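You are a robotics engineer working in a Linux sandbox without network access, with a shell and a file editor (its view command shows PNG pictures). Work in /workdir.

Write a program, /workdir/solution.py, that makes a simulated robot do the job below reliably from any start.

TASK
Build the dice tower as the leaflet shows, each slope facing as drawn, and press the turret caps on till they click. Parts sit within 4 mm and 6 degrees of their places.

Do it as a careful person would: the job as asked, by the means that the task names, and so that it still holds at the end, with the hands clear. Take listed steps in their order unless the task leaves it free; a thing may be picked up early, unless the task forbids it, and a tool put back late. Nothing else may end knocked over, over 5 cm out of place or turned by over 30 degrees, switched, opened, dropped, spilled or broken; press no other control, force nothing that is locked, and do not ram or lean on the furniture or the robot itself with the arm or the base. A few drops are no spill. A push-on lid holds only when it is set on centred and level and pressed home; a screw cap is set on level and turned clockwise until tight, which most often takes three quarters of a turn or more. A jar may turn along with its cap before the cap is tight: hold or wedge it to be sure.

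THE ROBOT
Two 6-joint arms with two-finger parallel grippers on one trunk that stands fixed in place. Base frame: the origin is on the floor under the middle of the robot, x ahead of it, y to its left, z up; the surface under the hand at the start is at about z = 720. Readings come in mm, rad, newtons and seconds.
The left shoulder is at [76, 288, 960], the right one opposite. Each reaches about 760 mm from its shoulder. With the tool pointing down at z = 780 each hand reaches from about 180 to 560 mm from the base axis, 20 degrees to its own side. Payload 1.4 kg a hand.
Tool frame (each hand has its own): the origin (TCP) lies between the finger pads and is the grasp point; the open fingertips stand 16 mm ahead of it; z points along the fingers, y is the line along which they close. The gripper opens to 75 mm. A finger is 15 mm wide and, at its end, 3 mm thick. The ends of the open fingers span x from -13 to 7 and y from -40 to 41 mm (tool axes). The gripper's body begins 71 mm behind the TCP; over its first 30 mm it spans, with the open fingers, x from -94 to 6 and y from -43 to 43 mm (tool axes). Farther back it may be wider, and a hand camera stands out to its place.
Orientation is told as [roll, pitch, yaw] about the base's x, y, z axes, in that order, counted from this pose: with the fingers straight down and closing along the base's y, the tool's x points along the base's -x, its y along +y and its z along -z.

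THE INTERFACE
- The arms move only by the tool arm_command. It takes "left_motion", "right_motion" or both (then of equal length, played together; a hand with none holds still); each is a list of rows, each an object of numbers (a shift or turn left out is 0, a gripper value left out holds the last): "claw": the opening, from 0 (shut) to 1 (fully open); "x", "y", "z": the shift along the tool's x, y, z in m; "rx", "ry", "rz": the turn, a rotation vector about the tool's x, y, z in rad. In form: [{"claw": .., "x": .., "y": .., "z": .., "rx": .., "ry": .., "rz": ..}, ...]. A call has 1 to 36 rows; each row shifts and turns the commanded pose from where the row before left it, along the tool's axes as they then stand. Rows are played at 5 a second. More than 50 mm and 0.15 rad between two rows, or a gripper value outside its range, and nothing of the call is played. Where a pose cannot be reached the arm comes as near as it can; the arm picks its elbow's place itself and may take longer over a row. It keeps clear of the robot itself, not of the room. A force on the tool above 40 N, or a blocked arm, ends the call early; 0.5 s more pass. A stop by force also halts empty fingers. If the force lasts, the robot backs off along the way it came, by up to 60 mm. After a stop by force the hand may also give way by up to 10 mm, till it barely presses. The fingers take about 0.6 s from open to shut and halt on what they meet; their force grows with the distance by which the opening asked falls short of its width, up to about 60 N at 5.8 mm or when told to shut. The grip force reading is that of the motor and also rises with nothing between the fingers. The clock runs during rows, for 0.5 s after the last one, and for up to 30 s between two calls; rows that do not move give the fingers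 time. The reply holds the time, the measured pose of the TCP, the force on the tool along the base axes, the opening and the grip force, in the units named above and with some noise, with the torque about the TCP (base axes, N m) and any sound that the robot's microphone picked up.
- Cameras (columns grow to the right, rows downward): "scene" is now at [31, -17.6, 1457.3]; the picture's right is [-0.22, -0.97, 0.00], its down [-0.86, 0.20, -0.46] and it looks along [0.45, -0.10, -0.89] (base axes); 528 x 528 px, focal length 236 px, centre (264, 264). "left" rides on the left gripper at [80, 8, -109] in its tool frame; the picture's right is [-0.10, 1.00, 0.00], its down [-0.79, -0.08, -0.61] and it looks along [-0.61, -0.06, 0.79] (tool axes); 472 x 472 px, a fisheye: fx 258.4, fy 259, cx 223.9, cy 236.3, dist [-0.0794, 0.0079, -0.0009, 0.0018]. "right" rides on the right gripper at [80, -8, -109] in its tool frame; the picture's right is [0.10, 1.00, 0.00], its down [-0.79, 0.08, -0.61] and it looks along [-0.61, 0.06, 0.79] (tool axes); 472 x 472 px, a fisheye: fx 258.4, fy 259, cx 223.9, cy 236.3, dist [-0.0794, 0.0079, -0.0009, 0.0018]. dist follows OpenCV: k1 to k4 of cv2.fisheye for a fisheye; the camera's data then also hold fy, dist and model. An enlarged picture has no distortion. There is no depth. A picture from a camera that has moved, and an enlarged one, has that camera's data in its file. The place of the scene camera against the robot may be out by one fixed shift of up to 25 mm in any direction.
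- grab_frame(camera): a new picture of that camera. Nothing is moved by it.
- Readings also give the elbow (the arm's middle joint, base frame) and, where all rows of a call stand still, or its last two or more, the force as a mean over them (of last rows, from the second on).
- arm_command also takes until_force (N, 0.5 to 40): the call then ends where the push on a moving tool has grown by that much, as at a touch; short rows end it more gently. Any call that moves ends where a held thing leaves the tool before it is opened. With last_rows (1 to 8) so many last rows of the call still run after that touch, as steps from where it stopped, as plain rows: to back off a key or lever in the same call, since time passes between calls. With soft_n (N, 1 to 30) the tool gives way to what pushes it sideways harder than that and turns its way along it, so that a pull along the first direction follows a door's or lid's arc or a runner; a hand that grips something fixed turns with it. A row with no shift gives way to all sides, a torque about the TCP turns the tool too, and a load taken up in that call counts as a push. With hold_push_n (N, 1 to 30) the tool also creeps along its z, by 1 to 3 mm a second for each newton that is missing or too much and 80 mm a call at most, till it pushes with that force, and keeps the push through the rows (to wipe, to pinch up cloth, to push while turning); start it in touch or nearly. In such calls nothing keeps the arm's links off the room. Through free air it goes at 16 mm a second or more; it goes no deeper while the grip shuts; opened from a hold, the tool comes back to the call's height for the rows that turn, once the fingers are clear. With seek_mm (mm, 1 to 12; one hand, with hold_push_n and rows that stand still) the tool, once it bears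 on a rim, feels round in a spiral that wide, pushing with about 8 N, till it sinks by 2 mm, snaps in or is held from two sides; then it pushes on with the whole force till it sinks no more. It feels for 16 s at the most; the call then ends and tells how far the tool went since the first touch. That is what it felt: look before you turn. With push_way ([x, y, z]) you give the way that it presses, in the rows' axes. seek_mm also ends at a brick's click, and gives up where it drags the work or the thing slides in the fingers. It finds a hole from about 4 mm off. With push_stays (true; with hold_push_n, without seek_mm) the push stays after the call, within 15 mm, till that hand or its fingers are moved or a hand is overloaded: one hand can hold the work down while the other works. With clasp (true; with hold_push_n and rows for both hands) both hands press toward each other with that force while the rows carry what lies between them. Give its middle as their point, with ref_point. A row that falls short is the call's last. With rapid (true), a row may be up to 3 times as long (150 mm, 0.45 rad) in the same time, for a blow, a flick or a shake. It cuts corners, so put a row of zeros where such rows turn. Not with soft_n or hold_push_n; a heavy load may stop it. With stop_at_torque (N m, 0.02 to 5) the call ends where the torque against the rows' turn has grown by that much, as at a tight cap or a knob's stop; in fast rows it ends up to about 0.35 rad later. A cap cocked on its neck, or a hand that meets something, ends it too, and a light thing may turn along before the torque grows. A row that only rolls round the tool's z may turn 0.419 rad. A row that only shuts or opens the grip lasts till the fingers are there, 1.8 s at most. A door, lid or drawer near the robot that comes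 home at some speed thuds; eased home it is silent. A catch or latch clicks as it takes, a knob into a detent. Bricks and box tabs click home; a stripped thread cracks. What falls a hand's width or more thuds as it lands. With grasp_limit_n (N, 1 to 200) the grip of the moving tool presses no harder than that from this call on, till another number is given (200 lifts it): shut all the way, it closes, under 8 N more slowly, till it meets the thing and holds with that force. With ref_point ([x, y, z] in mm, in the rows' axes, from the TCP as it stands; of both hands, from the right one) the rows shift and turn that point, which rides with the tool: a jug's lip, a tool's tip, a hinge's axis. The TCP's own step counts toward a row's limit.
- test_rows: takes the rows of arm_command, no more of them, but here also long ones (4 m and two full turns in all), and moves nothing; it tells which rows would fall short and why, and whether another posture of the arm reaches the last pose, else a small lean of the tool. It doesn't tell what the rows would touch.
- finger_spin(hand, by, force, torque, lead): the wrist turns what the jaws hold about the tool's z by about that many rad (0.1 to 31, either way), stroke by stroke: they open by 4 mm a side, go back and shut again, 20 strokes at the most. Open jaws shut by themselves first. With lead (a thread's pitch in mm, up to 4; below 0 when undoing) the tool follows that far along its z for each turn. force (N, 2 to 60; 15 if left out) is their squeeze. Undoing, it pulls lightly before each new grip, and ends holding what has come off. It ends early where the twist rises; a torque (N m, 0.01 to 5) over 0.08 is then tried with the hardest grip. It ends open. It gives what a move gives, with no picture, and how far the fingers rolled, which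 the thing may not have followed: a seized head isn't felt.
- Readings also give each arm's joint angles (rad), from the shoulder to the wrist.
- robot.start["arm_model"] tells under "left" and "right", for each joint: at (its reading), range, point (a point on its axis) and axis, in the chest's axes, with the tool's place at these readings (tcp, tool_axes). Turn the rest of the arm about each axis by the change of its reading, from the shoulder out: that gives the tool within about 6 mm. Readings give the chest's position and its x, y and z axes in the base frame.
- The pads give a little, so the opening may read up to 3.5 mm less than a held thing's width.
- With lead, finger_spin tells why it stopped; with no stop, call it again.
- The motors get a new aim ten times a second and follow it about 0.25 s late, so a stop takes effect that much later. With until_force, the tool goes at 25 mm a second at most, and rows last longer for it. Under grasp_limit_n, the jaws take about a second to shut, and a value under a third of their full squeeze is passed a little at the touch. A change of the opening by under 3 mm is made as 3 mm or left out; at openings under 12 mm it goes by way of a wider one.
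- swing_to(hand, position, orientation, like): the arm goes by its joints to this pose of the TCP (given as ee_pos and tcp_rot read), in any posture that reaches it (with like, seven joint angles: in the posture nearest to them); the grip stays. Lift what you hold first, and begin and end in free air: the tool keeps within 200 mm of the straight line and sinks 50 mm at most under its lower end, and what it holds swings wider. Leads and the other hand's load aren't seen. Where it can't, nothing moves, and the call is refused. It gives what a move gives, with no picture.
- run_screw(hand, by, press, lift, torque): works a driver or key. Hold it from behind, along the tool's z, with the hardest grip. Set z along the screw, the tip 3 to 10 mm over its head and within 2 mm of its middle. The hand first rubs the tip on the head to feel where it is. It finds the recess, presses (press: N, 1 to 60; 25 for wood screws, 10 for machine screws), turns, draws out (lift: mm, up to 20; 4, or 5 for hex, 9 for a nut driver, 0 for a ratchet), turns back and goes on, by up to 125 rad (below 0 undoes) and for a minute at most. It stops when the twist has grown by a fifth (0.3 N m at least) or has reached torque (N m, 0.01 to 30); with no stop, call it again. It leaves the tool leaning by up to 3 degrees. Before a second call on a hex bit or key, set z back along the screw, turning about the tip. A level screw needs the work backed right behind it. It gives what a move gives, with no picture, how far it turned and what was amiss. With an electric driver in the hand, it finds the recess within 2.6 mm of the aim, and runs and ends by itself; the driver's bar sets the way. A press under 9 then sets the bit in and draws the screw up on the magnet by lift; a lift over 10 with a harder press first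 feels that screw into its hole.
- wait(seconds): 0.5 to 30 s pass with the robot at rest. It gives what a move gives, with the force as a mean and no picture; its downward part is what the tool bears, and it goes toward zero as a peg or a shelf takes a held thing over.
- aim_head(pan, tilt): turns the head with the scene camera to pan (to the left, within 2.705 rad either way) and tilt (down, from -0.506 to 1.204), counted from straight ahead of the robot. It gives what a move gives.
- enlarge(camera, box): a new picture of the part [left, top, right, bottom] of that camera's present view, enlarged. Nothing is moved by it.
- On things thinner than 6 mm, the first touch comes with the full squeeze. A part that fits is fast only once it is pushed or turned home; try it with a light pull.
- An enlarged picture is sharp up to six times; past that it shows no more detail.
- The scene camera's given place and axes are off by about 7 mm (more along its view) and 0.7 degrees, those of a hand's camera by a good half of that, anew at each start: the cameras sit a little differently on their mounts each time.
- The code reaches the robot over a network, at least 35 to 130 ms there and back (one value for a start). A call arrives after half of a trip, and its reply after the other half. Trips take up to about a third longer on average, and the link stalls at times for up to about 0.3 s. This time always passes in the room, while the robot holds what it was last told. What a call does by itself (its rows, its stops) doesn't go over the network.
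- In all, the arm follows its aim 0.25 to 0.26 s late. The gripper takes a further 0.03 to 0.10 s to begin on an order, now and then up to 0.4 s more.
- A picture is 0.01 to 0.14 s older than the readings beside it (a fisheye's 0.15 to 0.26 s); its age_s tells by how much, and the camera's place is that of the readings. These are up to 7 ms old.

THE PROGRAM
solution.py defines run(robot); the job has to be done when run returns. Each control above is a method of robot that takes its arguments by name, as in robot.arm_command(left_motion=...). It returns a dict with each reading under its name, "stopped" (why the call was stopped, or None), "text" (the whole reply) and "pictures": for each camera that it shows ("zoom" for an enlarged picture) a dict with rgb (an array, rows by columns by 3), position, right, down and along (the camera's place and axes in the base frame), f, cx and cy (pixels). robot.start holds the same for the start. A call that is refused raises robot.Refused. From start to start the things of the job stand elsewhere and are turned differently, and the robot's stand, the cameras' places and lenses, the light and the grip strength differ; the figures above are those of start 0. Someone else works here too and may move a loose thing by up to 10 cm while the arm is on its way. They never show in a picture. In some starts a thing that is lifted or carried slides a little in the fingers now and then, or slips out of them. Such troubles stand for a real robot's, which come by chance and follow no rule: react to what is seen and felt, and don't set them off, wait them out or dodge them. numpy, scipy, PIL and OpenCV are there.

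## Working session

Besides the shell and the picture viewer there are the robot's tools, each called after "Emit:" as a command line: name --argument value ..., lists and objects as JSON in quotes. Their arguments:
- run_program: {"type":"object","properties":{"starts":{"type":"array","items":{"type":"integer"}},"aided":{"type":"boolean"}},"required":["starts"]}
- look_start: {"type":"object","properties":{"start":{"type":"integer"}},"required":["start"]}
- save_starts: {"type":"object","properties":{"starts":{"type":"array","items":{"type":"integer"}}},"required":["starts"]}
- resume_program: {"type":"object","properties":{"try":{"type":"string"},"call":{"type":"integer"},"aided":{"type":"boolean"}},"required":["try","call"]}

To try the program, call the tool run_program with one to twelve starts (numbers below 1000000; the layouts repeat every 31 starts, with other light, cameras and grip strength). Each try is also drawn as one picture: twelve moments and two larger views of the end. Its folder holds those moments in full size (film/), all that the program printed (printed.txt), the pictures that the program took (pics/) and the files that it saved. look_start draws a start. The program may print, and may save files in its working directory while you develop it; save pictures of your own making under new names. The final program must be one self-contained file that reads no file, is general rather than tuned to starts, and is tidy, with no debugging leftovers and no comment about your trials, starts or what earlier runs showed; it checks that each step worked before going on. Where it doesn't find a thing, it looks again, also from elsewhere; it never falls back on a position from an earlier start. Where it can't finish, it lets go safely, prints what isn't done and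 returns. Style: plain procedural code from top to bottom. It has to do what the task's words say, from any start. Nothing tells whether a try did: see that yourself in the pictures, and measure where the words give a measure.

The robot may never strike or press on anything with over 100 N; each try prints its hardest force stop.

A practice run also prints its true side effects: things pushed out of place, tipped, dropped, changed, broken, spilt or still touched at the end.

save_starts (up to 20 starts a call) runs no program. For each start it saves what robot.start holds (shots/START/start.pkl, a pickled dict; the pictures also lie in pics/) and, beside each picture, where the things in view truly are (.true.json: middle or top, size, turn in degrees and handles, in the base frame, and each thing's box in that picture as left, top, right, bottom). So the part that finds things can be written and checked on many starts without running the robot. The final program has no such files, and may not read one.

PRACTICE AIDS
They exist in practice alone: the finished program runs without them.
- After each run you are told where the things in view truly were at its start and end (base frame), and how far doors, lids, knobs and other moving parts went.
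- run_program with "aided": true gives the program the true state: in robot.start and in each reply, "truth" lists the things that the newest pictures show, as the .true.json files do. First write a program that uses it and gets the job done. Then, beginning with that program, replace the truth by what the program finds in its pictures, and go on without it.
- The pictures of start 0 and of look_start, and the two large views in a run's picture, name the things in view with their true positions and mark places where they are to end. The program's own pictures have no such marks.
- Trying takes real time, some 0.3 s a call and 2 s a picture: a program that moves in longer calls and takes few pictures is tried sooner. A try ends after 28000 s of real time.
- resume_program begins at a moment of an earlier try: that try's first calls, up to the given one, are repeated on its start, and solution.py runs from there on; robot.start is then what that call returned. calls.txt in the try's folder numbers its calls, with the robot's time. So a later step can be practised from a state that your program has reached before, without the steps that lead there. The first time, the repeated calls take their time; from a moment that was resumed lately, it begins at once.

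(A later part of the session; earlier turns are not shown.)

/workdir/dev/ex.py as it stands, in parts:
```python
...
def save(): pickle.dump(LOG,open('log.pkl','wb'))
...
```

View /workdir/runs/050_start94/film.png

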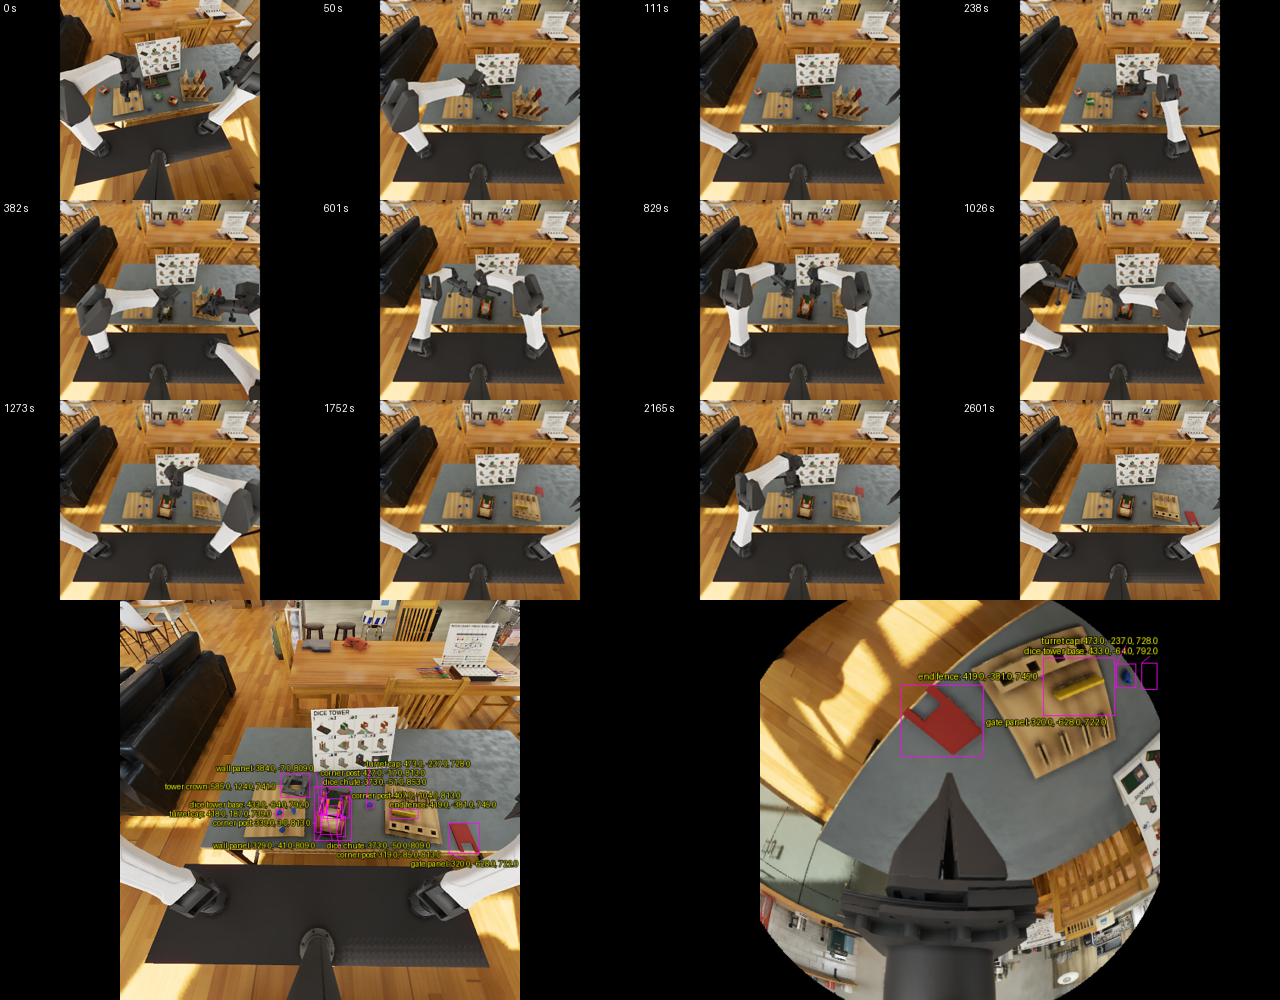

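```bash
cd /workdir && grep -n "left the tool" runs/050_start94/calls.txt | head; wc -l runs/050_start94/calls.txt; sed -n 1,5p runs/050_start94/calls.txt | cut -c1-200; tail -5 runs/050_start94/calls.txt | cut -c1-200; ls runs/050_start94/pics | tail -20
```

```text
1145 runs/050_start94/calls.txt
1 1.9 s swing_to
2 2.8 s swing_to
3 8.4 s arm_command
4 12.0 s arm_command
5 13.2 s aim_head
1141 2591.5 s arm_command
1142 2593.1 s arm_command
1143 2594.9 s arm_command
1144 2596.7 s arm_command
1145 2601.2 s arm_command
990_zoom.json
990_zoom.png
991_zoom.json
991_zoom.png
992_zoom.json
992_zoom.png
993_zoom.json
993_zoom.png
994_zoom.json
994_zoom.png
995_zoom.json
995_zoom.png
996_zoom.json
996_zoom.png
997_zoom.json
997_zoom.png
998_zoom.json
998_zoom.png
999_zoom.json
999_zoom.png
```

```bash
cd /workdir && cat src/3_find.py
```

```text
# ---------------------------------------------------------------- finding things on the table

# Redness, yellowness and log brightness of each paint, and how far the first two may stray.
PAINTS = dict(brown=(0.15, 0.10, -0.6, 0.05), felt=(-0.17, 0.18, -0.8, 0.05), dowel=(0.05, 0.10, 0.5, 0.04),
              green=(-0.28, 0.29, -0.6, 0.08), pale=(0.02, 0.05, 0.3, 0.045), orange=(0.32, 0.18, -0.2, 0.06),
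              wood=(0.22, 0.15, -0.6, 0.07), brick=(0.07, 0.11, 0.35, 0.045), red=(0.45, 0.06, -0.6, 0.07),
              glass=(-0.05, 0.02, 0.05, 0.05), grey=(-0.01, 0.01, -0.15, 0.035), yellow=(0.14, 0.30, -0.2, 0.06),
              blue=(-0.09, -0.24, -0.2, 0.09), table=(-0.01, 0.02, 0.0, 0.03), board=(0.09, 0.13, 0.3, 0.04),
              paper=(0.0, 0.01, 0.7, 0.03))
PAINT_NUMBER = {name: k for k, name in enumerate(PAINTS)}
UNSEEN = ("leaflet", "mast", "trunk", "clutter")


def paint_likeness():
    """For each paint, how like it every one of 32 x 32 x 32 colours is."""
    r, g, b = (np.indices((32, 32, 32)).reshape(3, -1) * 8 + 9) / 94
    total = r + g + b
    return np.array([np.exp(-0.5 * (((r - g) / total - red) ** 2 + ((g - b) / total - yellow) ** 2) / stray ** 2
                            - 0.5 * ((np.log(total / 3) - bright) / 0.9) ** 2)
                     for red, yellow, bright, stray in PAINTS.values()], np.float32)


LIKENESS = paint_likeness()


def colour_numbers(rgb):
    levels = rgb.astype(np.uint16) >> 3
    return levels[..., 0] << 10 | levels[..., 1] << 5 | levels[..., 2]


def likeness(view, points, paints):
    """How like the given paints the picture is where it shows these points of the room."""
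    u = np.round(pixels(view, moved(inverse(chained(view.chain)), points))).astype(int).clip(0, view.size - 1)
    return LIKENESS[paints, colour_numbers(view.rgb[u[..., 1], u[..., 0]])]


def paint_numbers(names):
    return np.array([PAINT_NUMBER[name] for name in names], int)


def colour_match(views, thing, screens):
    """How well the faces of a fitted body have the colours that they should, from 0 to 1; low if they hardly show."""
    shape, pose, found = thing.model, chained(thing.chain), []
    for view in views:
        eye = moved(inverse(pose), chained(view.chain)[:3, 3])
        i = np.flatnonzero((unit(eye - shape.spots[:900]) * shape.normals[:900]).sum(1) > 0.15)
        i = in_sight(view, thing, shape.spots, i, [thing, *screens])
        found += list(likeness(view, moved(pose, shape.spots[i]), paint_numbers(shape.paints[i])))
    return np.minimum(np.array(found) * 2, 1).sum() / max(len(found), len(shape.spots[:900]) / 10)


CELL = 4
GRID = np.stack(np.meshgrid(np.arange(170, 900, CELL), np.arange(-700, 700, CELL), [TABLE + 4], indexing="ij"), -1)[:, :, 0]


def map_table(view):
    """Notes the outlines of the table and of the boards on it, and where the leaflet stands."""
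    u = np.round(pixels(view, moved(inverse(chained(view.chain)), GRID))).astype(int).clip(0, view.size - 1)
    bright = view.rgb[u[..., 1], u[..., 0]].mean(-1)
    grey, wooden = (likeness(view, GRID, PAINT_NUMBER[name]) for name in ("table", "board"))
    bright /= np.median(bright[grey > 0.3])

    def patches(mask, least):
        mask = cv2.morphologyEx(mask.astype(np.uint8), cv2.MORPH_OPEN, np.ones((3, 3), np.uint8))
        _, labels, stats, _ = cv2.connectedComponentsWithStats(mask, connectivity=4)
        return [GRID[labels == k][:, :2].astype(np.float32) for k in np.flatnonzero(stats[:, 4] > least) if k]

    world.table = cv2.convexHull(np.vstack(patches((grey > 0.1) & (bright > 0.68) & (bright < 1.4), 800)))
    world.boards = [moved(rack.pose, list(product((-40, 240), (-120, 120), [0])))[:, :2] for rack in all_of("rack")]
    if world.boards:
        wooden_top = (wooden > 0.3) & (depth_inside(world.table, GRID) > 0) & (depth_inside(world.boards[0], GRID) < -90)
        world.boards += [cv2.boxPoints(cv2.minAreaRect(patch)) for patch in patches(wooden_top, 800)]
    paper = patches((bright > 1.4) & (likeness(view, GRID, PAINT_NUMBER["paper"]) > 0.1) & (GRID[..., 0] > 560), 300)
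    if paper:
        rim = cv2.convexHull(np.vstack(paper))[:, 0]
        sides = np.roll(rim, -1, 0) - rim
        k = sides[:, 1].argmin()
        pose = shift(*rim[k], TABLE) @ turn(Z, np.arctan2(sides[k, 0], -sides[k, 1]))
        local = moved(inverse(pose), np.c_[np.vstack(paper), np.zeros(sum(map(len, paper)))])
        foot = local[local[:, 0] < 30, 1]
        pose = pose @ shift(0, (foot.min() + foot.max()) / 2)
        world.things = [thing for thing in world.things if thing.kind != "leaflet"] + [new_thing("leaflet", pose)]


def new_thing(kind, pose):
    """step and seat: the step that has built a part in, and where it sits on the base; rise: how far it has to be
    lifted to be free; racked: whether it stands in the rack; sure: whether its pose is known well enough to take it;
    home: where it was last taken from; failures: the arm's number and the tool's pose for each grasp that has led to trouble."""
    return Record(kind=kind, pose=pose, step=None, seat=None, rise=KINDS[kind].rise, racked=False, sure=True, home=pose,
                  failures=[])


def all_of(kind):
    return [thing for thing in world.things if thing.kind == kind]


def others_than(part):
    return [thing for thing in world.things if thing is not part]


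def depth_inside(polygon, points):
    """How far inside a convex outline the points are; outside it is below zero."""
    sides = ConvexHull(polygon.reshape(-1, 2)).equations
    return -(points[..., :2] @ sides[:, :2].T + sides[:, 2]).max(-1)


def ground(points, inset=0):
    """The height of the table or board under the points, with the boards taken as smaller by an inset."""
    on_board = np.zeros(np.shape(points)[:-1], bool)
    for board in world.boards:
        on_board |= depth_inside(board, points) > inset
    return TABLE + BOARD * on_board


def finger_ground(points, inset=0):
    """The same for a finger, which may dip down beside the table. The table goes on where the grid ends."""
    return ground(points, inset) - 40 * (depth_inside(world.table, points.clip(-680, 680)) < -9)


def resting(kind, rest):
    """The pose of a part that rests in this way with its middle over the origin. A rest's height leaves a gap under it."""
    shape = KINDS[kind].model
    x, y, _ = moved(rest, shape.middle)
    return shift(-x, -y, rest[2, 3] - moved(rest, shape.corners)[:, 2].min()) @ rest


def scan(view, kind, rest, places, step, screens):
    """Tries a resting part at each place with every heading; gives the best score and pose for each place."""
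    shape, camera, lying = KINDS[kind].model, chained(view.chain), resting(kind, rest)
    folds = KINDS[kind].folds if abs(rest[2, 2]) > 0.99 else 1
    count = int(np.ceil(6 * length(moved(lying, shape.corners)[:, :2]).max() / step / folds))
    poses = turn(Z, np.arange(count) * 2 * np.pi / folds / count) @ lying
    centre = places.mean(0)
    eyes = moved(inverse(shift(*centre) @ poses), camera[:3, 3])

    def template(points, facing, fewest, most):
        order = np.random.default_rng(0).permutation(len(points))
        i = order[np.argsort(~facing[:, order], axis=1, kind="stable")[:, :most]]
        room = moved(poses, points[i]) + centre
        clear = np.take_along_axis(facing, i, 1).ravel() & ~hidden(shape.solids, eyes.repeat(i.shape[1], 0), points[i].reshape(-1, 3))
        for screen in screens:
            into = inverse(chained(screen.chain))
            clear &= ~hidden(screen.model.solids, moved(into, camera[:3, 3]), moved(into, room.reshape(-1, 3)))
        clear = clear.reshape(i.shape)
        return i, moved(inverse(camera), room).astype(np.float32), (clear / np.maximum(clear.sum(1, keepdims=True), fewest))

    def lookup(points, offsets):
        p = points[None] + offsets[:, None, None]
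        scale = np.float32(view.f) / p[..., 2]
        return [(p[..., k] * scale + np.float32(view.centre[k] + 0.5)).astype(np.int32).clip(0, view.size[k] - 1) for k in (1, 0)]

    i, edges, edge_share = template(shape.edges, facing_edges(shape, eyes), 36, 110)
    way = pixels(view, edges + shape.along[i] @ np.swapaxes(poses[:, :3, :3], 1, 2) @ camera[:3, :3]) - pixels(view, edges)
    direction = direction_number(way[..., ::-1] * (-1, 1))
    facing = (unit(eyes[:, None] - shape.spots[:300]) * shape.normals[:300]).sum(-1) > 0.15
    j, spots, spot_share = template(shape.spots[:300], facing, len(shape.spots[:300]) / 9, 40)
    paints, worth = paint_numbers(shape.paints[:300])[j], edge_worth(0.45 * step * view.f / length(camera[:3, 3] - centre))
    scores = []
    for offsets in np.array_split(((places - centre) @ camera[:3, :3]).astype(np.float32), len(places) * count // 3000 + 1):
        row, column = lookup(edges, offsets)
        lines = (worth[edge_distances(view)[direction, row, column]] * edge_share).sum(-1)
        row, column = lookup(spots, offsets)
        colours = (np.minimum(2 * LIKENESS[paints, colour_numbers(view.rgb[row, column])], 1) * spot_share).sum(-1)
        scores.append(lines * (0.15 + colours))
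    scores = np.vstack(scores)
    return scores.max(1), poses[scores.argmax(1)]


def candidates(view, kind, rest, places, step, screens, most):
    """The best separate poses for a resting part among those places that show its paint nearby."""
    shape, lying = KINDS[kind].model, resting(kind, rest)
    spots = moved(spins(4) @ lying, shape.spots[shape.paints == KINDS[kind].paint][:10]).reshape(-1, 3)
    places = places[(likeness(view, places[:, None] + spots, PAINT_NUMBER[KINDS[kind].paint]) > 0.3).mean(1) > 0.2]
    cells, found = np.floor(places[:, :2] / 130), []
    for cell in np.unique(cells, axis=0):
        some = places[(cells == cell).all(1)]
        scores, poses = scan(view, kind, rest, some, step, screens)
        found += [(scores[k], shift(*some[k]) @ poses[k], some[k]) for k in np.argsort(-scores)[:60]]
    best = []
    for score, pose, place in sorted(found, key=lambda item: -item[0]):
        if len(best) < most and all(length(place - other) > 2.2 * step for _, _, other in best):
            best.append((score, pose, place))
    return [(score, pose) for score, pose, _ in best]


def untwisted(kind, pose, before):
    """The turn of a round part about its own axis cannot be seen, so it is left as it was before."""
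    return pose @ turn(Z, -to_step(inverse(before) @ pose)[5]) if KINDS[kind].folds > 4 else pose


def refine(views, kind, pose, mm, degrees, screens=(), axes=np.eye(4)):
    """Fits one part near a pose; gives the fitted pose, and how well its edges and its colours agree, from 0 to 1."""
    shape = KINDS[kind].model
    part = body(shape, hinge(pose, moved(pose, shape.middle), mm, degrees, axes))
    search(views, [part], part.chain[0], screens)
    fit(views, [part], screens, (4, 3, 2, 2))
    return untwisted(kind, chained(part.chain), pose), part.agree * min(part.count / 25, 1), colour_match(views, part, screens)


def near(kind, a, b, mm, degrees):
    """Whether two poses of a part are within so many mm and degrees, counting turns that look the same as none."""
    middle = KINDS[kind].model.middle
    angle = min(length(to_step(inverse(a @ spin) @ b)[3:]) for spin in spins(KINDS[kind].folds))
    if KINDS[kind].folds > 4:
        angle = np.arccos(min(a[:3, 2] @ b[:3, 2], 1))
    return length(moved(a, middle) - moved(b, middle)) < mm and np.degrees(angle) < degrees


def possible(kind, pose, things, mm=8):
    """Whether a part can lie so, give or take some mm: not sunk in the ground or in one of the things, and not afloat."""
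    points = moved(pose, np.vstack([KINDS[kind].model.spots[:150], KINDS[kind].model.corners]))
    height = (points[:, 2] - ground(points, 4)).min()
    gaps = np.array([box_distances(points, thing.pose, KINDS[thing.kind].model.boxes) for thing in things])
    return height > -mm and min(height, gaps.min()) < mm + 4 and (gaps[:, :150] < 1.5).mean(1).max() < 0.25 + 0.35 * (kind in PLATES)


def any_rests(kind):
    """The ways in which a fallen part may rest: level, on top of something, or leaning at any angle."""
    polars = np.arange(0.35, 3 if kind in ("crown", "cap") else 1.8, 0.35)
    leaning = [turn(Y, polar) @ spin for polar, count in zip(polars, np.round(18 * np.sin(polars)).astype(int))
               for spin in spins(count)[:count // KINDS[kind].folds + 1]]
    return [lifted(rest, height) for rest in KINDS[kind].rests for height in (0, 12, 25)] + leaning


def box_distances(points, pose, boxes):
    local = moved(inverse(pose), points)[..., None, :]
    beyond = np.maximum(boxes[:, 0] - local, local - boxes[:, 1])
    return (length(np.maximum(beyond, 0)) + np.minimum(beyond.max(-1), 0)).min(-1)


def as_screens(things):
    return [body(KINDS[thing.kind].model, [link(thing.pose)]) for thing in things if thing.kind not in UNSEEN]


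def identify(views, kind, pose, mm, degrees, screens=(), colour_share=0.6, trust=0.0):
    """Like refine, but also tries the part turned in the ways that look much the same; gives a pose and its quality.

    Another turn has to be better by trust than the given one; with a trust of 1, none is tried.
    """
    fits = [refine(views, kind, pose, mm, degrees, screens)]
    fits += [refine(views, kind, fits[0][0] @ flip, 1.5, 1.5, screens) for flip in KINDS[kind].lookalikes if trust < 1]
    for (turned, edges, _), flip in zip(fits[1:], KINDS[kind].lookalikes):
        if edges > fits[0][1]:
            fits[0] = max(fits[0], refine(views, kind, turned @ flip, 1.5, 1.5, screens), key=lambda item: item[1])
    fits = [(pose, edges * (1 - colour_share + colour_share * colours)) for pose, edges, colours in fits]
    return max(fits, key=lambda item: item[1] + 0.06 * (item[0][2, 2] > 0.9) + trust * (item is fits[0]))


def levelled(kind, pose, most=0.22):
    """The pose turned about the part's middle so that it lies as it would at rest, or None if that takes a wider turn."""
    if KINDS[kind].folds > 4:
        ups = [np.r_[unit(pose[2, :2]) * length(rest[2, :2]), rest[2, 2]] for rest in KINDS[kind].rests]
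    else:
        ups = [(rest @ spin)[2, :3] for rest in KINDS[kind].rests for spin in spins(KINDS[kind].folds)]
    up = pose[:3, :3] @ max(ups, key=lambda up: up @ pose[2, :3])
    middle, axis = moved(pose, KINDS[kind].model.middle), np.cross(up, UP)
    righting = from_step(np.r_[0, 0, 0, unit(axis) * np.arcsin(min(length(axis), 1))])
    return shift(*middle) @ righting @ shift(*-middle) @ pose if up[2] > np.cos(most) else None


def settled(kind, pose, mm=10):
    """The pose at which a part rests on the table or on a board, if one is within so many mm of the given pose."""
    level = levelled(kind, pose, min(mm / KINDS[kind].model.radius, 0.22))
    if level is None:
        return pose
    if KINDS[kind].folds > 4:
        level = level @ turn(Z, np.arctan2(level[2, 1], level[2, 0]))
    corners = moved(level, KINDS[kind].model.corners)
    drop = corners[:, 2].min() - ground(corners.mean(0))
    return shift(0, 0, -drop) @ level if abs(drop) < mm else pose


def other_readings(eye, kind, pose):
    """Poses that look the same from an eye: not sunk in the ground and, for a plate, also slanting the other way."""
    shape, poses = KINDS[kind].model, [pose]
    ray = unit(eye - moved(pose, shape.middle))
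    if kind in PLATES:
        twin = pose @ shift(*shape.middle)
        twin[:3, :3] = (np.eye(3) - 2 * np.outer(ray, ray)) @ pose[:3, :3] * (1, -1, 1)
        poses.append(twin @ shift(*-shape.middle))
    corners = moved(np.array(poses), shape.corners)
    depths = (ground(corners, 4) - corners[..., 2]).max(1).clip(0)
    return [shift(*ray * depth / max(ray[2], 0.3)) @ pose for pose, depth in zip(poses, depths)]


def find_parts(view, kind, wanted, rests, known, good=0.55, unsure=2.0):
    """Looks over the whole table for so many parts of a kind, besides the things that are known."""
    anyhow = len(rests) > len(KINDS[kind].rests)
    unsure, degrees, fineness = (2 * unsure, 6, 10) if anyhow else (unsure, 3, 14)
    step = np.clip(KINDS[kind].model.radius / fineness, 4, 9)
    places = np.stack(np.meshgrid(np.arange(160, 810, step), np.arange(-680, 680, step), [0.0]), -1).reshape(-1, 3)
    places[:, 2] = ground(places)
    local = moved(inverse(chained(view.chain)), places)
    pictured = (np.abs(pixels(view, local) / view.size - 0.5) < 0.5).all(1) & (local[:, 2] > 2 * KINDS[kind].model.radius)
    places = places[pictured & (depth_inside(world.table, places) > -15)]
    for leaflet in all_of("leaflet"):
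        places = places[box_distances(places + UP, leaflet.pose, KINDS["leaflet"].model.boxes) > 0]
    screens, found = as_screens(known), []
    tried = [item for rest in rests for item in candidates(view, kind, rest, places, step, screens, 3 * wanted + 2)]
    tried.sort(key=lambda item: -item[0])
    tried = [(score * 0.97 ** sum(near(kind, pose, better, 40, 181) for _, better in tried[:k]), pose)
             for k, (score, pose) in enumerate(tried[:150]) if score > 0.5 * tried[0][0]]
    fitted = [identify([view], kind, pose, (0.55 * step, 0.55 * step, unsure), degrees, screens)
              for _, pose in sorted(tried, key=lambda item: -item[0])[:4 * wanted + min(2 * len(rests), 40)]]
    if anyhow:
        fitted = [identify([view], kind, pose, 2, 4, screens)
                  for first, _ in fitted for pose in other_readings(chained(view.chain)[:3, 3], kind, first)]
    for pose, quality in sorted(fitted, key=lambda item: -item[1] - 0.05 * (levelled(kind, item[0], 0.08) is not None)):
        mirage = any(thing.kind == kind and near(kind, thing.pose, pose, 12, 12) for thing in world.mirages)
        if len(found) < wanted and quality > good and not mirage and possible(kind, pose, known + found, 3 * unsure):
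            found.append(new_thing(kind, pose))
    return found


def take_stock(view, rack):
    """Notes the parts that stand in the rack, and tells the panels apart by their colours."""
    for kind, place in STOCK:
        part, others = new_thing(kind, rack.pose @ place), [new_thing(k, rack.pose @ p) for k, p in STOCK if p is not place]
        if kind in PANELS:
            part.kind = max(PANELS, key=lambda panel: colour_match(
                [view], body(KINDS[panel].model, [link(part.pose)]), as_screens(others)))
        part.racked = True
        world.things.append(part)
```

```bash
cd /workdir && awk '$2>1250' runs/050_start94/calls.txt | awk '{printf "%s:%s:%s ", $1,$2,substr($4,1,3)} END{print ""}' | fold -w 200 | head -80; ls tools
```

```text
713:1251.0:arm 714:1253.0:arm 715:1255.4:arm 716:1257.0:arm 717:1258.7:arm 718:1260.3:arm 719:1262.9:arm 720:1263.0:enl 721:1263.1:enl 722:1263.2:enl 723:1272.9:arm 724:1275.5:arm 725:1277.1:arm 726:1
282.9:arm 727:1283.8:swi 728:1283.9:enl 729:1285.6:arm 730:1288.2:arm 731:1288.3:enl 732:1290.0:arm 733:1291.6:arm 734:1293.2:arm 735:1295.9:arm 736:1296.0:enl 737:1298.7:arm 738:1299.7:swi 739:1303.5
:arm 740:1303.6:enl 741:1303.7:enl 742:1303.8:enl 743:1304.0:enl 744:1304.1:enl 745:1304.2:enl 746:1306.3:enl 747:1306.4:enl 748:1306.5:enl 749:1306.6:enl 750:1306.7:enl 751:1306.8:enl 752:1314.1:arm 
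753:1314.2:enl 754:1334.2:arm 755:1340.1:arm 756:1340.2:enl 757:1346.9:arm 758:1350.4:arm 759:1350.5:enl 760:1357.3:arm 761:1361.4:arm 762:1361.5:enl 763:1366.2:arm 764:1371.4:arm 765:1371.5:enl 766:1
378.3:arm 767:1384.6:arm 768:1384.7:enl 769:1415.5:arm 770:1415.6:enl 771:1429.8:arm 772:1434.8:arm 773:1435.7:swi 774:1435.8:enl 775:1438.0:arm 776:1439.6:arm 777:1441.5:arm 778:1443.6:arm 779:1445.2
:arm 780:1446.9:arm 781:1449.1:arm 782:1449.3:enl 783:1460.9:arm 784:1463.1:arm 785:1463.9:swi 786:1464.0:enl 787:1466.2:arm 788:1468.3:arm 789:1472.5:arm 790:1474.5:arm 791:1476.1:arm 792:1477.7:arm 
793:1480.2:arm 794:1480.3:enl 795:1492.1:arm 796:1493.9:arm 797:1494.7:swi 798:1494.8:enl 799:1497.0:arm 800:1498.7:arm 801:1500.4:arm 802:1502.0:arm 803:1503.8:arm 804:1508.6:arm 805:1510.8:arm 806:1
512.5:arm 807:1514.1:arm 808:1516.3:arm 809:1516.4:enl 810:1529.7:arm 811:1533.0:arm 812:1533.8:swi 813:1533.9:enl 814:1536.4:arm 815:1538.0:arm 816:1539.6:arm 817:1541.3:arm 818:1543.1:arm 819:1551.0
:arm 820:1555.4:arm 821:1557.2:arm 822:1559.2:arm 823:1560.8:arm 824:1562.5:arm 825:1564.7:arm 826:1564.8:enl 827:1568.8:arm 828:1568.9:enl 829:1574.4:arm 830:1582.7:arm 831:1589.5:arm 832:1589.6:enl 
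833:1592.7:arm 834:1601.1:arm 835:1606.7:arm 836:1606.8:enl 837:1606.9:enl 838:1607.0:enl 839:1607.1:enl 840:1607.2:enl 841:1607.3:enl 842:1609.7:enl 843:1609.8:enl 844:1609.9:enl 845:1610.0:enl 846:1
610.2:enl 847:1610.3:enl 848:1617.4:arm 849:1617.5:enl 850:1625.1:arm 851:1630.9:arm 852:1631.0:enl 853:1637.6:arm 854:1642.5:arm 855:1642.6:enl 856:1649.2:arm 857:1653.7:arm 858:1653.8:enl 859:1659.4
:arm 860:1665.6:arm 861:1665.7:enl 862:1677.1:arm 863:1683.3:arm 864:1683.4:enl 865:1692.8:arm 866:1699.1:arm 867:1699.2:enl 868:1707.0:arm 869:1712.9:arm 870:1713.1:enl 871:1715.9:arm 872:1721.7:arm 
873:1721.8:enl 874:1721.9:enl 875:1722.0:enl 876:1722.3:enl 877:1722.4:enl 878:1722.5:enl 879:1724.8:enl 880:1724.9:enl 881:1725.0:enl 882:1725.1:enl 883:1725.3:enl 884:1725.4:enl 885:1732.7:arm 886:1
732.8:enl 887:1739.8:arm 888:1745.6:arm 889:1745.7:enl 890:1752.4:arm 891:1756.2:arm 892:1756.3:enl 893:1760.7:arm 894:1765.8:arm 895:1765.9:enl 896:1772.2:arm 897:1776.5:arm 898:1776.6:enl 899:1781.3
:arm 900:1789.1:arm 901:1789.2:enl 902:1809.5:arm 903:1809.6:enl 904:1822.1:arm 905:1825.3:arm 906:1826.2:swi 907:1826.3:enl 908:1828.7:arm 909:1830.7:arm 910:1838.5:arm 911:1842.7:arm 912:1844.8:arm 
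913:1846.8:arm 914:1848.3:arm 915:1850.0:arm 916:1852.2:arm 917:1852.2:enl 918:1856.1:arm 919:1856.2:enl 920:1862.8:arm 921:1870.0:arm 922:1870.8:swi 923:1870.9:enl 924:1873.7:arm 925:1878.1:arm 926:1
878.2:enl 927:1878.3:enl 928:1878.4:enl 929:1878.5:enl 930:1878.6:enl 931:1878.8:enl 932:1881.1:enl 933:1881.3:enl 934:1881.4:enl 935:1881.5:enl 936:1881.6:enl 937:1881.7:enl 938:1889.2:arm 939:1889.3
:enl 940:1917.5:arm 941:1923.5:arm 942:1923.6:enl 943:1930.2:arm 944:1936.4:arm 945:1936.5:enl 946:1943.7:arm 947:1947.4:arm 948:1947.5:enl 949:1952.1:arm 950:1957.8:arm 951:1957.9:enl 952:1966.2:arm 
953:1970.8:arm 954:1970.9:enl 955:1997.3:arm 956:2003.4:arm 957:2003.5:enl 958:2010.7:arm 959:2017.5:arm 960:2017.5:enl 961:2020.0:arm 962:2026.9:arm 963:2027.0:enl 964:2027.1:enl 965:2027.3:enl 966:2
027.4:enl 967:2027.5:enl 968:2027.6:enl 969:2029.8:enl 970:2029.9:enl 971:2030.0:enl 972:2030.1:enl 973:2030.2:enl 974:2030.3:enl 975:2037.4:arm 976:2037.5:enl 977:2052.3:arm 978:2060.1:arm 979:2060.2
:enl 980:2069.2:arm 981:2072.9:arm 982:2073.0:enl 983:2077.2:arm 984:2080.7:arm 985:2080.8:enl 986:2084.9:arm 987:2092.1:arm 988:2092.2:enl 989:2102.3:arm 990:2109.7:arm 991:2109.8:enl 992:2118.1:arm 
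993:2126.3:arm 994:2127.9:arm 995:2128.0:enl 996:2137.4:arm 997:2144.3:arm 998:2144.4:enl 999:2146.8:arm 1000:2153.7:arm 1001:2153.8:enl 1002:2153.9:enl 1003:2154.1:enl 1004:2154.2:enl 1005:2154.3:enl
 1006:2154.4:enl 1007:2156.5:enl 1008:2156.6:enl 1009:2156.8:enl 1010:2156.9:enl 1011:2157.0:enl 1012:2157.1:enl 1013:2165.3:arm 1014:2165.4:enl 1015:2173.5:arm 1016:2179.4:arm 1017:2179.5:enl 1018:21
86.1:arm 1019:2191.8:arm 1020:2191.9:enl 1021:2198.5:arm 1022:2202.4:arm 1023:2202.5:enl 1024:2206.9:arm 1025:2214.0:arm 1026:2214.1:enl 1027:2222.3:arm 1028:2228.8:arm 1029:2228.9:enl 1030:2249.5:arm
 1031:2249.6:enl 1032:2257.9:arm 1033:2258.1:enl 1034:2258.2:enl 1035:2258.3:enl 1036:2258.4:enl 1037:2258.5:enl 1038:2258.6:enl 1039:2260.6:enl 1040:2260.7:enl 1041:2260.9:enl 1042:2261.0:enl 1043:22
61.1:enl 1044:2261.2:enl 1045:2270.3:arm 1046:2272.7:arm 1047:2272.8:enl 1048:2281.8:arm 1049:2284.1:arm 1050:2289.9:arm 1051:2290.1:enl 1052:2296.7:arm 1053:2301.1:arm 1054:2301.2:enl 1055:2307.4:arm
 1056:2311.3:arm 1057:2311.4:enl 1058:2316.2:arm 1059:2320.9:arm 1060:2321.0:enl 1061:2326.0:arm 1062:2330.3:arm 1063:2330.4:enl 1064:2335.3:arm 1065:2343.0:arm 1066:2343.1:enl 1067:2356.5:arm 1068:23
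64.7:arm 1069:2366.9:arm 1070:2367.1:enl 1071:2375.8:arm 1072:2377.6:arm 1073:2377.7:enl 1074:2377.8:enl 1075:2377.9:enl 1076:2378.0:enl 1077:2378.1:enl 1078:2378.2:enl 1079:2380.5:enl 1080:2380.6:enl
 1081:2380.7:enl 1082:2380.8:enl 1083:2380.9:enl 1084:2381.0:enl 1085:2387.9:arm 1086:2388.0:enl 1087:2406.3:arm 1088:2412.1:arm 1089:2412.2:enl 1090:2419.0:arm 1091:2423.7:arm 1092:2423.8:enl 1093:24
30.2:arm 1094:2435.4:arm 1095:2435.5:enl 1096:2441.7:arm 1097:2449.2:arm 1098:2449.3:enl 1099:2457.8:arm 1100:2465.0:arm 1101:2465.1:enl 1102:2489.6:arm 1103:2489.7:enl 1104:2503.1:arm 1105:2508.4:arm
 1106:2509.2:swi 1107:2509.3:enl 1108:2511.8:arm 1109:2513.4:arm 1110:2515.1:arm 1111:2517.1:arm 1112:2520.9:arm 1113:2522.9:arm 1114:2524.5:arm 1115:2526.1:arm 1116:2528.3:arm 1117:2528.4:enl 1118:25
41.3:arm 1119:2544.1:arm 1120:2544.9:swi 1121:2544.9:enl 1122:2547.4:arm 1123:2549.2:arm 1124:2557.2:arm 1125:2561.1:arm 1126:2563.1:arm 1127:2565.1:arm 1128:2566.7:arm 1129:2568.3:arm 1130:2570.5:arm
 1131:2570.6:enl 1132:2574.0:arm 1133:2580.7:arm 1134:2581.6:swi 1135:2581.7:enl 1136:2583.7:arm 1137:2586.3:arm 1138:2586.4:enl 1139:2588.3:arm 1140:2589.9:arm 1141:2591.5:arm 1142:2593.1:arm 1143:25
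94.9:arm 1144:2596.7:arm 1145:2601.2:arm 
basep.py
body.py
build.py
cal.py
caps.py
capstat.py
desc.py
dragt.py
drift.py
drop.py
drop2.py
drop3.py
drop4.py
dropp.py
dry.py
dry2.py
dry3.py
ed.py
fall.py
far.py
farcap.py
fence.py
first.py
flat.py
forces.py
ins.py
lg.py
lost.py
m1.py
m2.py
m3.py
m4.py
m5.py
m6.py
meas.py
mont.py
names.py
over.py
phys.py
rd.py
rp.py
rp2.py
s
seats.py
show
slid.py
slips.py
snaps.py
sol.py
t1.py
t2.py
t3.py
t4.py
t5.py
t6.py
t7.py
t8.py
tail.py
top.py
topv.py
trial.py
tru.py
why.py
```

```bash
cd /workdir && cat src/6_look.py src/9b_flat.py
```

```text
# ---------------------------------------------------------------- taking pictures

def enlarged(camera, pose, points, radius):
    """An enlarged picture of what lies within a radius of some points, from a camera at this pose."""
    lens, local = world.lenses[camera], moved(inverse(pose), np.atleast_2d(points))
    angles = np.arctan2(length(local[:, :2]), local[:, 2])
    spread = angles * np.polyval([*lens["dist"][::-1], 1], angles ** 2) if "dist" in lens else np.tan(angles)
    places = (lens["cx"], lens["cy"]) + lens["f"] * spread[:, None] * unit(local[:, :2])
    margins, size = lens["f"] * radius / length(local)[:, None], len(lens["rgb"])
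    low, high = (places - margins).min(0), (places + margins).max(0)
    half = int(np.clip((high - low).max() / 2, size / 12, size / 3))
    left, top = np.clip((low + high) / 2, half, size - half).astype(int) - half
    box = [int(left), int(top), int(left) + 2 * half, int(top) + 2 * half]
    return world.robot.enlarge(camera=camera, box=box)["pictures"]["zoom"]


def hand_view(arm, points, radius, mm=0.0, degrees=0.0):
    pose = hand_pose(arm) @ arm.mount
    return as_view(enlarged(arm.name, pose, points, radius), hinge(pose, np.atleast_2d(points).mean(0), mm, degrees))


def head_view(point, radius, mm=0.0, degrees=0.0):
    return as_view(enlarged("scene", world.head, point, radius), hinge(world.head, point, mm, degrees))


def overview():
    """The whole table in one picture, put together from six enlarged ones."""
    places = [np.array([x, y, TABLE + 20]) for x in (330, 640) for y in (400, 0, -400)]
    tiles = [enlarged("scene", world.head, place, 0.31 * length(place - world.head[:3, 3])) for place in places]
    corners = np.array([(-tile["cx"], -tile["cy"]) for tile in tiles])
    first = corners.min(0)
    width, height = (corners.max(0) - first + len(tiles[0]["rgb"])).astype(int)
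    rgb = np.zeros((height, width, 3), np.uint8)
    for tile, corner in zip(tiles, corners):
        scale = tiles[0]["f"] / tile["f"]
        place = np.c_[np.eye(2) * scale, (corner + 0.5) * scale - 0.5 - first]
        cv2.warpAffine(tile["rgb"], place, (int(width), int(height)), rgb, cv2.INTER_CUBIC, cv2.BORDER_TRANSPARENT)
    return as_view(dict(rgb=rgb, f=tiles[0]["f"], cx=-first[0], cy=-first[1]), [link(world.head)])


# ---------------------------------------------------------------- calibration

def find_mount(arm):
    """Finds where the camera sits on the hand, from its picture of the open fingers."""
    pose = hand_pose(arm)
    picture = enlarged(arm.name, pose @ arm.mount, moved(pose, (0, 0, -15)), 75)
    view = as_view(picture, [link(arm.mount, (3, 3, 7), 0.3)])
    fingers = as_screens(finger_things(np.eye(4), arm.gap))
    search([view], fingers, view.chain[0], count=6000)
    fit([view], fingers, reaches=(3, 3, 2, 2))
    arm.mount = chained(view.chain)


def sight_base(arm, base, doubt):
    """The joint readings and the base's pose before the hand's camera, or None if it doesn't show well."""
    middle = moved(base.pose, (50, 0, 30))
    view = hand_view(arm, middle, 170)
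    screens = as_screens([thing for thing in world.things if thing is not base] + finger_things(hand_pose(arm), arm.gap))
    part = body(KINDS["base"].model, hinge(base.pose, middle, 5 * doubt, doubt))
    search([view], [part], part.chain[0], screens, 9000)
    fit([view], [part], screens, (5, 4, 3, 3, 2, 2))
    return (arm, arm.reading, inverse(chained(view.chain)) @ chained(part.chain)) if part.agree > 0.55 else None


def calibrate(sightings, base, mounts):
    """Finds the joint offsets, camera mounts and place of the base that explain the sightings best."""
    first, about = base.pose, shift(50, 0, 30)
    doubts = np.r_[np.tile([*[0.025] * 6, 0.7, 0.7, 1.2, 0.007, 0.007, 0.007], 2), 25, 25, 0.03]

    def misfit(scaled):
        values = scaled * doubts
        for arm, mount, own in zip(world.arms, mounts, values[:24].reshape(2, 12)):
            arm.offsets, arm.mount = own[:6], mount @ from_step(own[6:])
        base.pose = shift(*first[:2, 3] + values[24:26], TABLE) @ turn(Z, heading(first) + values[26])
        errors = [to_step(inverse(base.pose @ about) @ tool_pose(arm, reading + arm.offsets) @ arm.mount @ seen @ about)
                  for arm, reading, seen in sightings]
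        return np.r_[(np.array(errors) / (0.7, 0.7, 0.7, 0.003, 0.003, 0.003)).ravel(), scaled]

    if np.abs(misfit(least_squares(misfit, np.zeros(len(doubts)), loss="soft_l1", f_scale=2.0).x)).max() > 18:
        raise Trouble("the sightings of the base do not agree")


def calibrate_arms(base):
    """Looks at the base from several postures of each arm, and learns from that where the hands truly are."""
    for arm in world.arms:
        find_mount(arm)
    mounts, sightings = [arm.mount for arm in world.arms], []
    for arm in world.arms:
        postures, _ = viewpoints(arm, moved(base.pose, (50, 0, 30)), 280, 420, obstacles(arm), 45)
        apart, seen = span(postures, joints_now(arm)).max() - span(postures, joints_now(arm)), 0
        for _ in range(10):
            posture = postures[apart.argmax()]
            apart = span(postures, posture) if not seen else np.minimum(apart, span(postures, posture))
            travel(arm, posture)
            sighting = sight_base(arm, base, 3 if not seen else 1.5)
            if sighting:
                sightings.append(sighting)
                calibrate(sightings, base, mounts)
                seen += 1
            if seen == 6:
                break
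        park(arm)
        if seen < 3:
            raise Trouble(f"the {arm.name} hand's camera does not find the base")


def calibrate_head(view, base, rack, base_as_seen):
    """Shifts the head's camera so that it sees the base where the hands have found it."""
    correction = shift(*base.pose[:2, 3], 0) @ turn(Z, heading(base.pose) - heading(base_as_seen)) @ shift(
        *-base_as_seen[:2, 3], TABLE - base_as_seen[2, 3])
    view.chain, rough = hinge(correction @ world.head, base.pose[:3, 3], 5, 0.8), correction @ rack.pose
    bodies = [body(KINDS["base"].model, [link(base.pose)]),
              body(KINDS["full_rack"].model, [link(shift(*rough[:2, 3], TABLE) @ turn(Z, heading(rough)), (8, 8, 0), (0, 0, 1.5))])]
    search([view], bodies[:1], view.chain[0])
    search([view], bodies[1:], bodies[1].chain[0])
    fit([view], bodies)
    if min(item.agree for item in bodies) < 0.45:
        raise Trouble("the head does not see the base and the rack where they were")
    world.head, rack.pose = chained(view.chain), chained(bodies[1].chain)
    view.chain = [link(world.head)]


# ---------------------------------------------------------------- sliding what cannot be taken where it lies

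TIPS = np.array([0, 0, 16.0])
# How far inside the table's edge the middle of a panel has to stay.
POISE = 12
FACE = np.array(list(product(np.linspace(-40, 40, 9), [0], np.linspace(0, 133, 14))))
# Poses of the tool in which the rubber of the fingertips bears on the origin.
PRESSES = np.array([spin @ DOWN @ turn(Y, tilt) @ turn(X, askew) @ shift(*-TIPS)
                    for spin, tilt, askew in product(spins(24), (-0.6, -0.4, -0.2, 0, 0.3), np.arange(-0.9, 1, 0.3))
                    if np.hypot(tilt, askew) < 0.93])


def can_drag(part, arm, start, way):
    """Whether an arm can come down to a pose of the tool, shift it and rise, touching nothing but the part."""
    tools = np.array([shift(*way * share) @ start for share in np.linspace(0, 1, int(length(way) / 25) + 2)])
    joints = joints_for(arm, np.r_[tools, lifted(tools[[0, -1]], 50)])
    return (leeway(arm, joints).min() > 0.04 and moved(start, np.r_[HEEL, HAND_OUTLINE[3:, :3]])[:, 2].min() > TABLE + BOARD
            and clearance(arm, joints, 0, others_than(part), floor=False).min() > 3)


def drag(part, arm, start, way):
    """Bears on a part with the shut fingers, the tool being at a pose, and takes it along by a shift."""
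    planned, aim = middle_of(part), shift(*way) @ start
    park(other(arm))
    set_fingers(arm, 0)
    travel_to(arm, lifted(start, 50))
    aim_afresh(arm)
    sight_for_taking(arm, part, part.pose, ((4, 4, 3), 3))
    start = shift(*middle_of(part) - planned) @ start
    glide(arm, lifted(start, 6))
    line_up(arm, lifted(start, 6), TIPS, even_weights(), 2.5)
    glide(arm, lifted(start, -2), 4, free=False)
    end = moved(hand_pose(arm), TIPS) + planned + way - middle_of(part)
    for _ in range(3):
        path = np.array(line(arm, aim, 7))
        follow(arm, path, strain(arm, path, unit(way) - 3.5 * UP, TIPS), free=False)
        short = (end - moved(hand_pose(arm), TIPS)) * (1, 1, 0)
        if short @ unit(way) < 3:
            break
        aim = shift(*0.7 * short) @ aim
    let_go(arm, 50)
    part.pose = settled(part.kind, shift(*way - short) @ part.pose, 18)
    part.sure = look_at_part(arm, part, 6, 4)


def draw_nearer(part):
    """Rolls a cap that lies beyond any grasp toward the robot, under the back of a finger; tells whether it can."""
    top = moved(part.pose, (0, 0, 7)) + CAP_RADIUS * UP
    arm = min(world.arms, key=lambda arm: length(top - arm.root[:3, 3]))
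    out = (top - arm.root[:3, 3]) * (1, 1, 0)
    for beyond, lean, side in product((28, 20, 14), np.arange(0.8, 1.2, 0.04), SIGNS):
        tool = turn(Z, np.arctan2(out[1], out[0])) @ turn(Y, -lean) @ DOWN @ turn(Z, side * np.pi / 2)
        back = TIPS - (3, np.sign(tool[2, 1]) * (2.8 + beyond / 5), beyond)
        move = arm, shift(*top) @ tool @ shift(*-back), -1.4 * beyond * unit(out)
        if length(out) > 550 and can_drag(part, *move):
            drag(part, *move)
            return True
    return False


def sliding_tolls(part, here):
    """For each cell of the table's grid, how bad it is for a lying panel to pass there with its middle."""
    room, inward = distances(GRID + 10 * UP, others_than(part), 20), depth_inside(world.table, GRID)
    offsets = np.round((middle_of(part) - moved(part.pose, FACE))[:, :2] / CELL).astype(int)
    on_things, on_boards, close = (sum(np.roll(mask, offset, (0, 1)) for offset in offsets)
                                   for mask in (room < 2, ground(GRID, 1) > TABLE, (room < 16) | (ground(GRID, -16) > TABLE)))
    far = np.min([length((GRID - arm.root[:3, 3])[..., :2]) for arm in world.arms], 0)
    barred = (on_things > 1.3 * on_things[here] + 2) | (on_boards > 1.3 * on_boards[here] + 2) | (inward < min(POISE, inward[here]))
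    return np.where(barred, np.inf, 1 + 5 * on_things + on_boards + close / 2 + (inward < 45) + (far - 620).clip(0) / 30)


def can_take_at(part, place):
    """Whether a panel could be taken if it lay flat with its middle at a place."""
    before = part.pose
    part.pose = settled(part.kind, shift(*place - middle_of(part)) @ levelled(part.kind, before, 0.7))
    plan = pick_up_plan(part)
    part.pose = before
    return plan is not None


def way_to_edge(part, tolls, here):
    """The cells that lead back to a lying panel from where it would jut over the table's edge and can be taken."""
    efforts = np.full(tolls.shape, np.inf)
    efforts[here] = 0
    for _ in range(sum(tolls.shape)):
        efforts = np.minimum(efforts, minimum_filter(efforts, 3) + tolls)
    ends = [(i, j) for j, i in enumerate((depth_inside(world.table, GRID) > POISE).argmax(0)) if j % 10 == 0]
    for end in sorted(ends, key=lambda end: efforts[end]):
        if 4 < efforts[end] < np.inf and can_take_at(part, GRID[end] + (5, 0, 0)):
            cells = [end]
            while cells[-1] != here:
                around = [(cells[-1][0] + i, cells[-1][1] + j) for i, j in product((0, -1, 1), repeat=2)]
                cells.append(min(around, key=lambda cell: efforts[cell]))
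            return cells
    return []


def drag_for(part, way):
    """The easiest way for the shut fingertips to slide a lying panel by a shift, or None."""
    spots = np.array(list(product((-22, 0, 22), [0], (22, 52, 80, 112))))
    spots = moved(part.pose, spots[inside(KINDS[part.kind].model.solids, spots)]) + 2 * UP
    starts, options = np.vstack([shift(*spot) @ PRESSES for spot in spots]), []
    ends = np.array([starts, shift(*way) @ starts])
    backed = depth_inside(world.table, moved(ends, TIPS)).min(0) > 2 * POISE
    awkward = starts[:, 2, 2] + np.abs(starts[:, 2, 1]) + length(moved(starts, TIPS) - middle_of(part)) / 200
    for arm in world.arms:
        spare = leeway(arm, joints_for(arm, ends)).min(0)
        options += [(awkward[k] - min(spare[k], 0.5), arm, starts[k]) for k in np.flatnonzero(backed & (spare > 0.04))]
    options.sort(key=lambda option: option[0])
    return next(((arm, start, way) for _, arm, start in options[:100] + options[100::5] if can_drag(part, arm, start, way)), None)


def slide_to_edge(part):
    """A panel is wider than the fingers open, so one that lies flat has to jut over the table's edge to be taken.

    Slides it along one straight stretch of the way there; tells whether it can.
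    """
    here = np.unravel_index(length(GRID - middle_of(part)).argmin(), GRID.shape[:2])
    tolls = sliding_tolls(part, here)
    cells = way_to_edge(part, tolls, here)
    for k in range(0, len(cells) - 1, 5):
        straight = np.linspace(cells[k], here, len(cells) - k).round().astype(int)
        if tolls[tuple(straight.T)].sum() < 10 + sum(tolls[cell] + 0.6 for cell in cells[k:]):
            move = drag_for(part, np.r_[GRID[cells[k]][:2], ground(GRID[cells[k]]) + 2] - middle_of(part))
            if move:
                drag(part, *move)
                return True
    return False


def slide_free(part):
    """Moves a part that cannot be taken toward where it can; tells whether there is such a move."""
    if part.kind in PANELS and abs(part.pose[2, 1]) > 0.8:
        return slide_to_edge(part)
    return part.kind == "cap" and draw_nearer(part)
```

```bash
cd /workdir && cat tools/mont.py; python3 - <<'E'
from PIL import Image, ImageDraw
ns=[731,736,753,768,770,774,782,786,794,798,809,813,826,828,832,864,901,903,907,917]
W=320
im=Image.new('RGB',(5*W,4*W))
for k,n in enumerate(ns):
    a=Image.open(f'runs/050_start94/pics/{n:03d}_zoom.png').convert('RGB').resize((W,W))
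    ImageDraw.Draw(a).text((4,4),str(n),fill=(255,255,0))
    im.paste(a,(k%5*W,k//5*W))
im.save('/tmp/m94.png')
E
```

```text
import sys, cv2, numpy as np
def mont(files, out, cols=2, size=None, label=True):
    ims=[]
    for f in files:
        im=cv2.imread(f) if isinstance(f,str) else f
        if size: im=cv2.resize(im,(size,int(size*im.shape[0]/im.shape[1])),interpolation=cv2.INTER_CUBIC if size>im.shape[1] else cv2.INTER_AREA)
        if label and isinstance(f,str):
            im=im.copy(); cv2.putText(im,'/'.join(f.split('/')[-3:]).replace('pics/',''),(3,12),0,0.4,(0,255,255),1)
        ims.append(im)
    h=max(i.shape[0] for i in ims); w=max(i.shape[1] for i in ims)
    rows=(len(ims)+cols-1)//cols
    M=np.zeros((rows*h,cols*w,3),np.uint8)
    for k,i in enumerate(ims):
        M[k//cols*h:k//cols*h+i.shape[0],k%cols*w:k%cols*w+i.shape[1]]=i
    cv2.imwrite(out,M)
if __name__=='__main__':
    mont(sys.argv[4:],sys.argv[1],int(sys.argv[2]),int(sys.argv[3]) or None)Traceback (most recent call last):
  File "<stdin>", line 6, in <module>
    fp = builtins.open(filename, "rb")
FileNotFoundError: [Errno 2] No such file or directory: 'runs/050_start94/pics/731_zoom.png'
```

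View /tmp/m94.png

```text
The path /tmp/m94.png does not exist. Please provide a valid path.
```

```bash
cd /workdir && ls runs/050_start94/pics | grep png | sed 's/_.*//' | sort -n | awk '$1>700' | tr '\n' ' '; ls runs/050_start94/pics | sed 's/.*_//' | sort | uniq -c
```

```text
701 706 708 718 720 723 724 725 727 728 729 732 733 734 738 739 740 743 744 745 754 755 756 761 762 763 776 777 778 785 788 793 797 798 799 800 801 802 803 804 805 806 807 808 810 814 817 820 823 826 829 833 841 845 853 858 869 873 886 888 893 897 898 899 900 901 902 903 904 905 906 907 908 910 913 916 919 923 926 929 932 935 936 937 938 939 940 941 942 943 944 945 946 948 951 955 958 961 964 966 970 981 983 987 990 991 992 993 994 995 996 997 998 999 1000 1001 1003 1006 1009 1013 1016 1019 1022 1025 1028 1029 1030 1031 1032 1033 1034 1035 1036 1037 1038 1039 1041 1045 1048 1051 1054 1057 1061 1064 1067 1068 1069 1070 1071 1072 1073 1074 1075 1076 1077 1078 1081 1084 1087 1090 1093 1096 1098 1100 1101 1102 1103 1104 1105 1106 1107 1108 1109 1110 1111 1114 1119 1122 1125 1128 1131 1134 1138 1141 1142 1143 1144 1145 1146 1147 1148 1149 1150 1151 1152 1154 1158 1161 1164 1167 1170 1172 1176 1186 1191 1201 1205 1208       1 left.json
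      1 left.png
      1 right.json
      1 right.png
      2 scene.json
      2 scene.png
    434 zoom.json
    434 zoom.png
```

```bash
cd /workdir && python3 tools/mont.py /tmp/m94.png 5 320 $(for n in 802 826 829 833 841 845 853 858 869 873 886 888 893 923 929 964 966 970 981 983; do echo runs/050_start94/pics/${n}_zoom.png; done)
```

```text
(no output)
```

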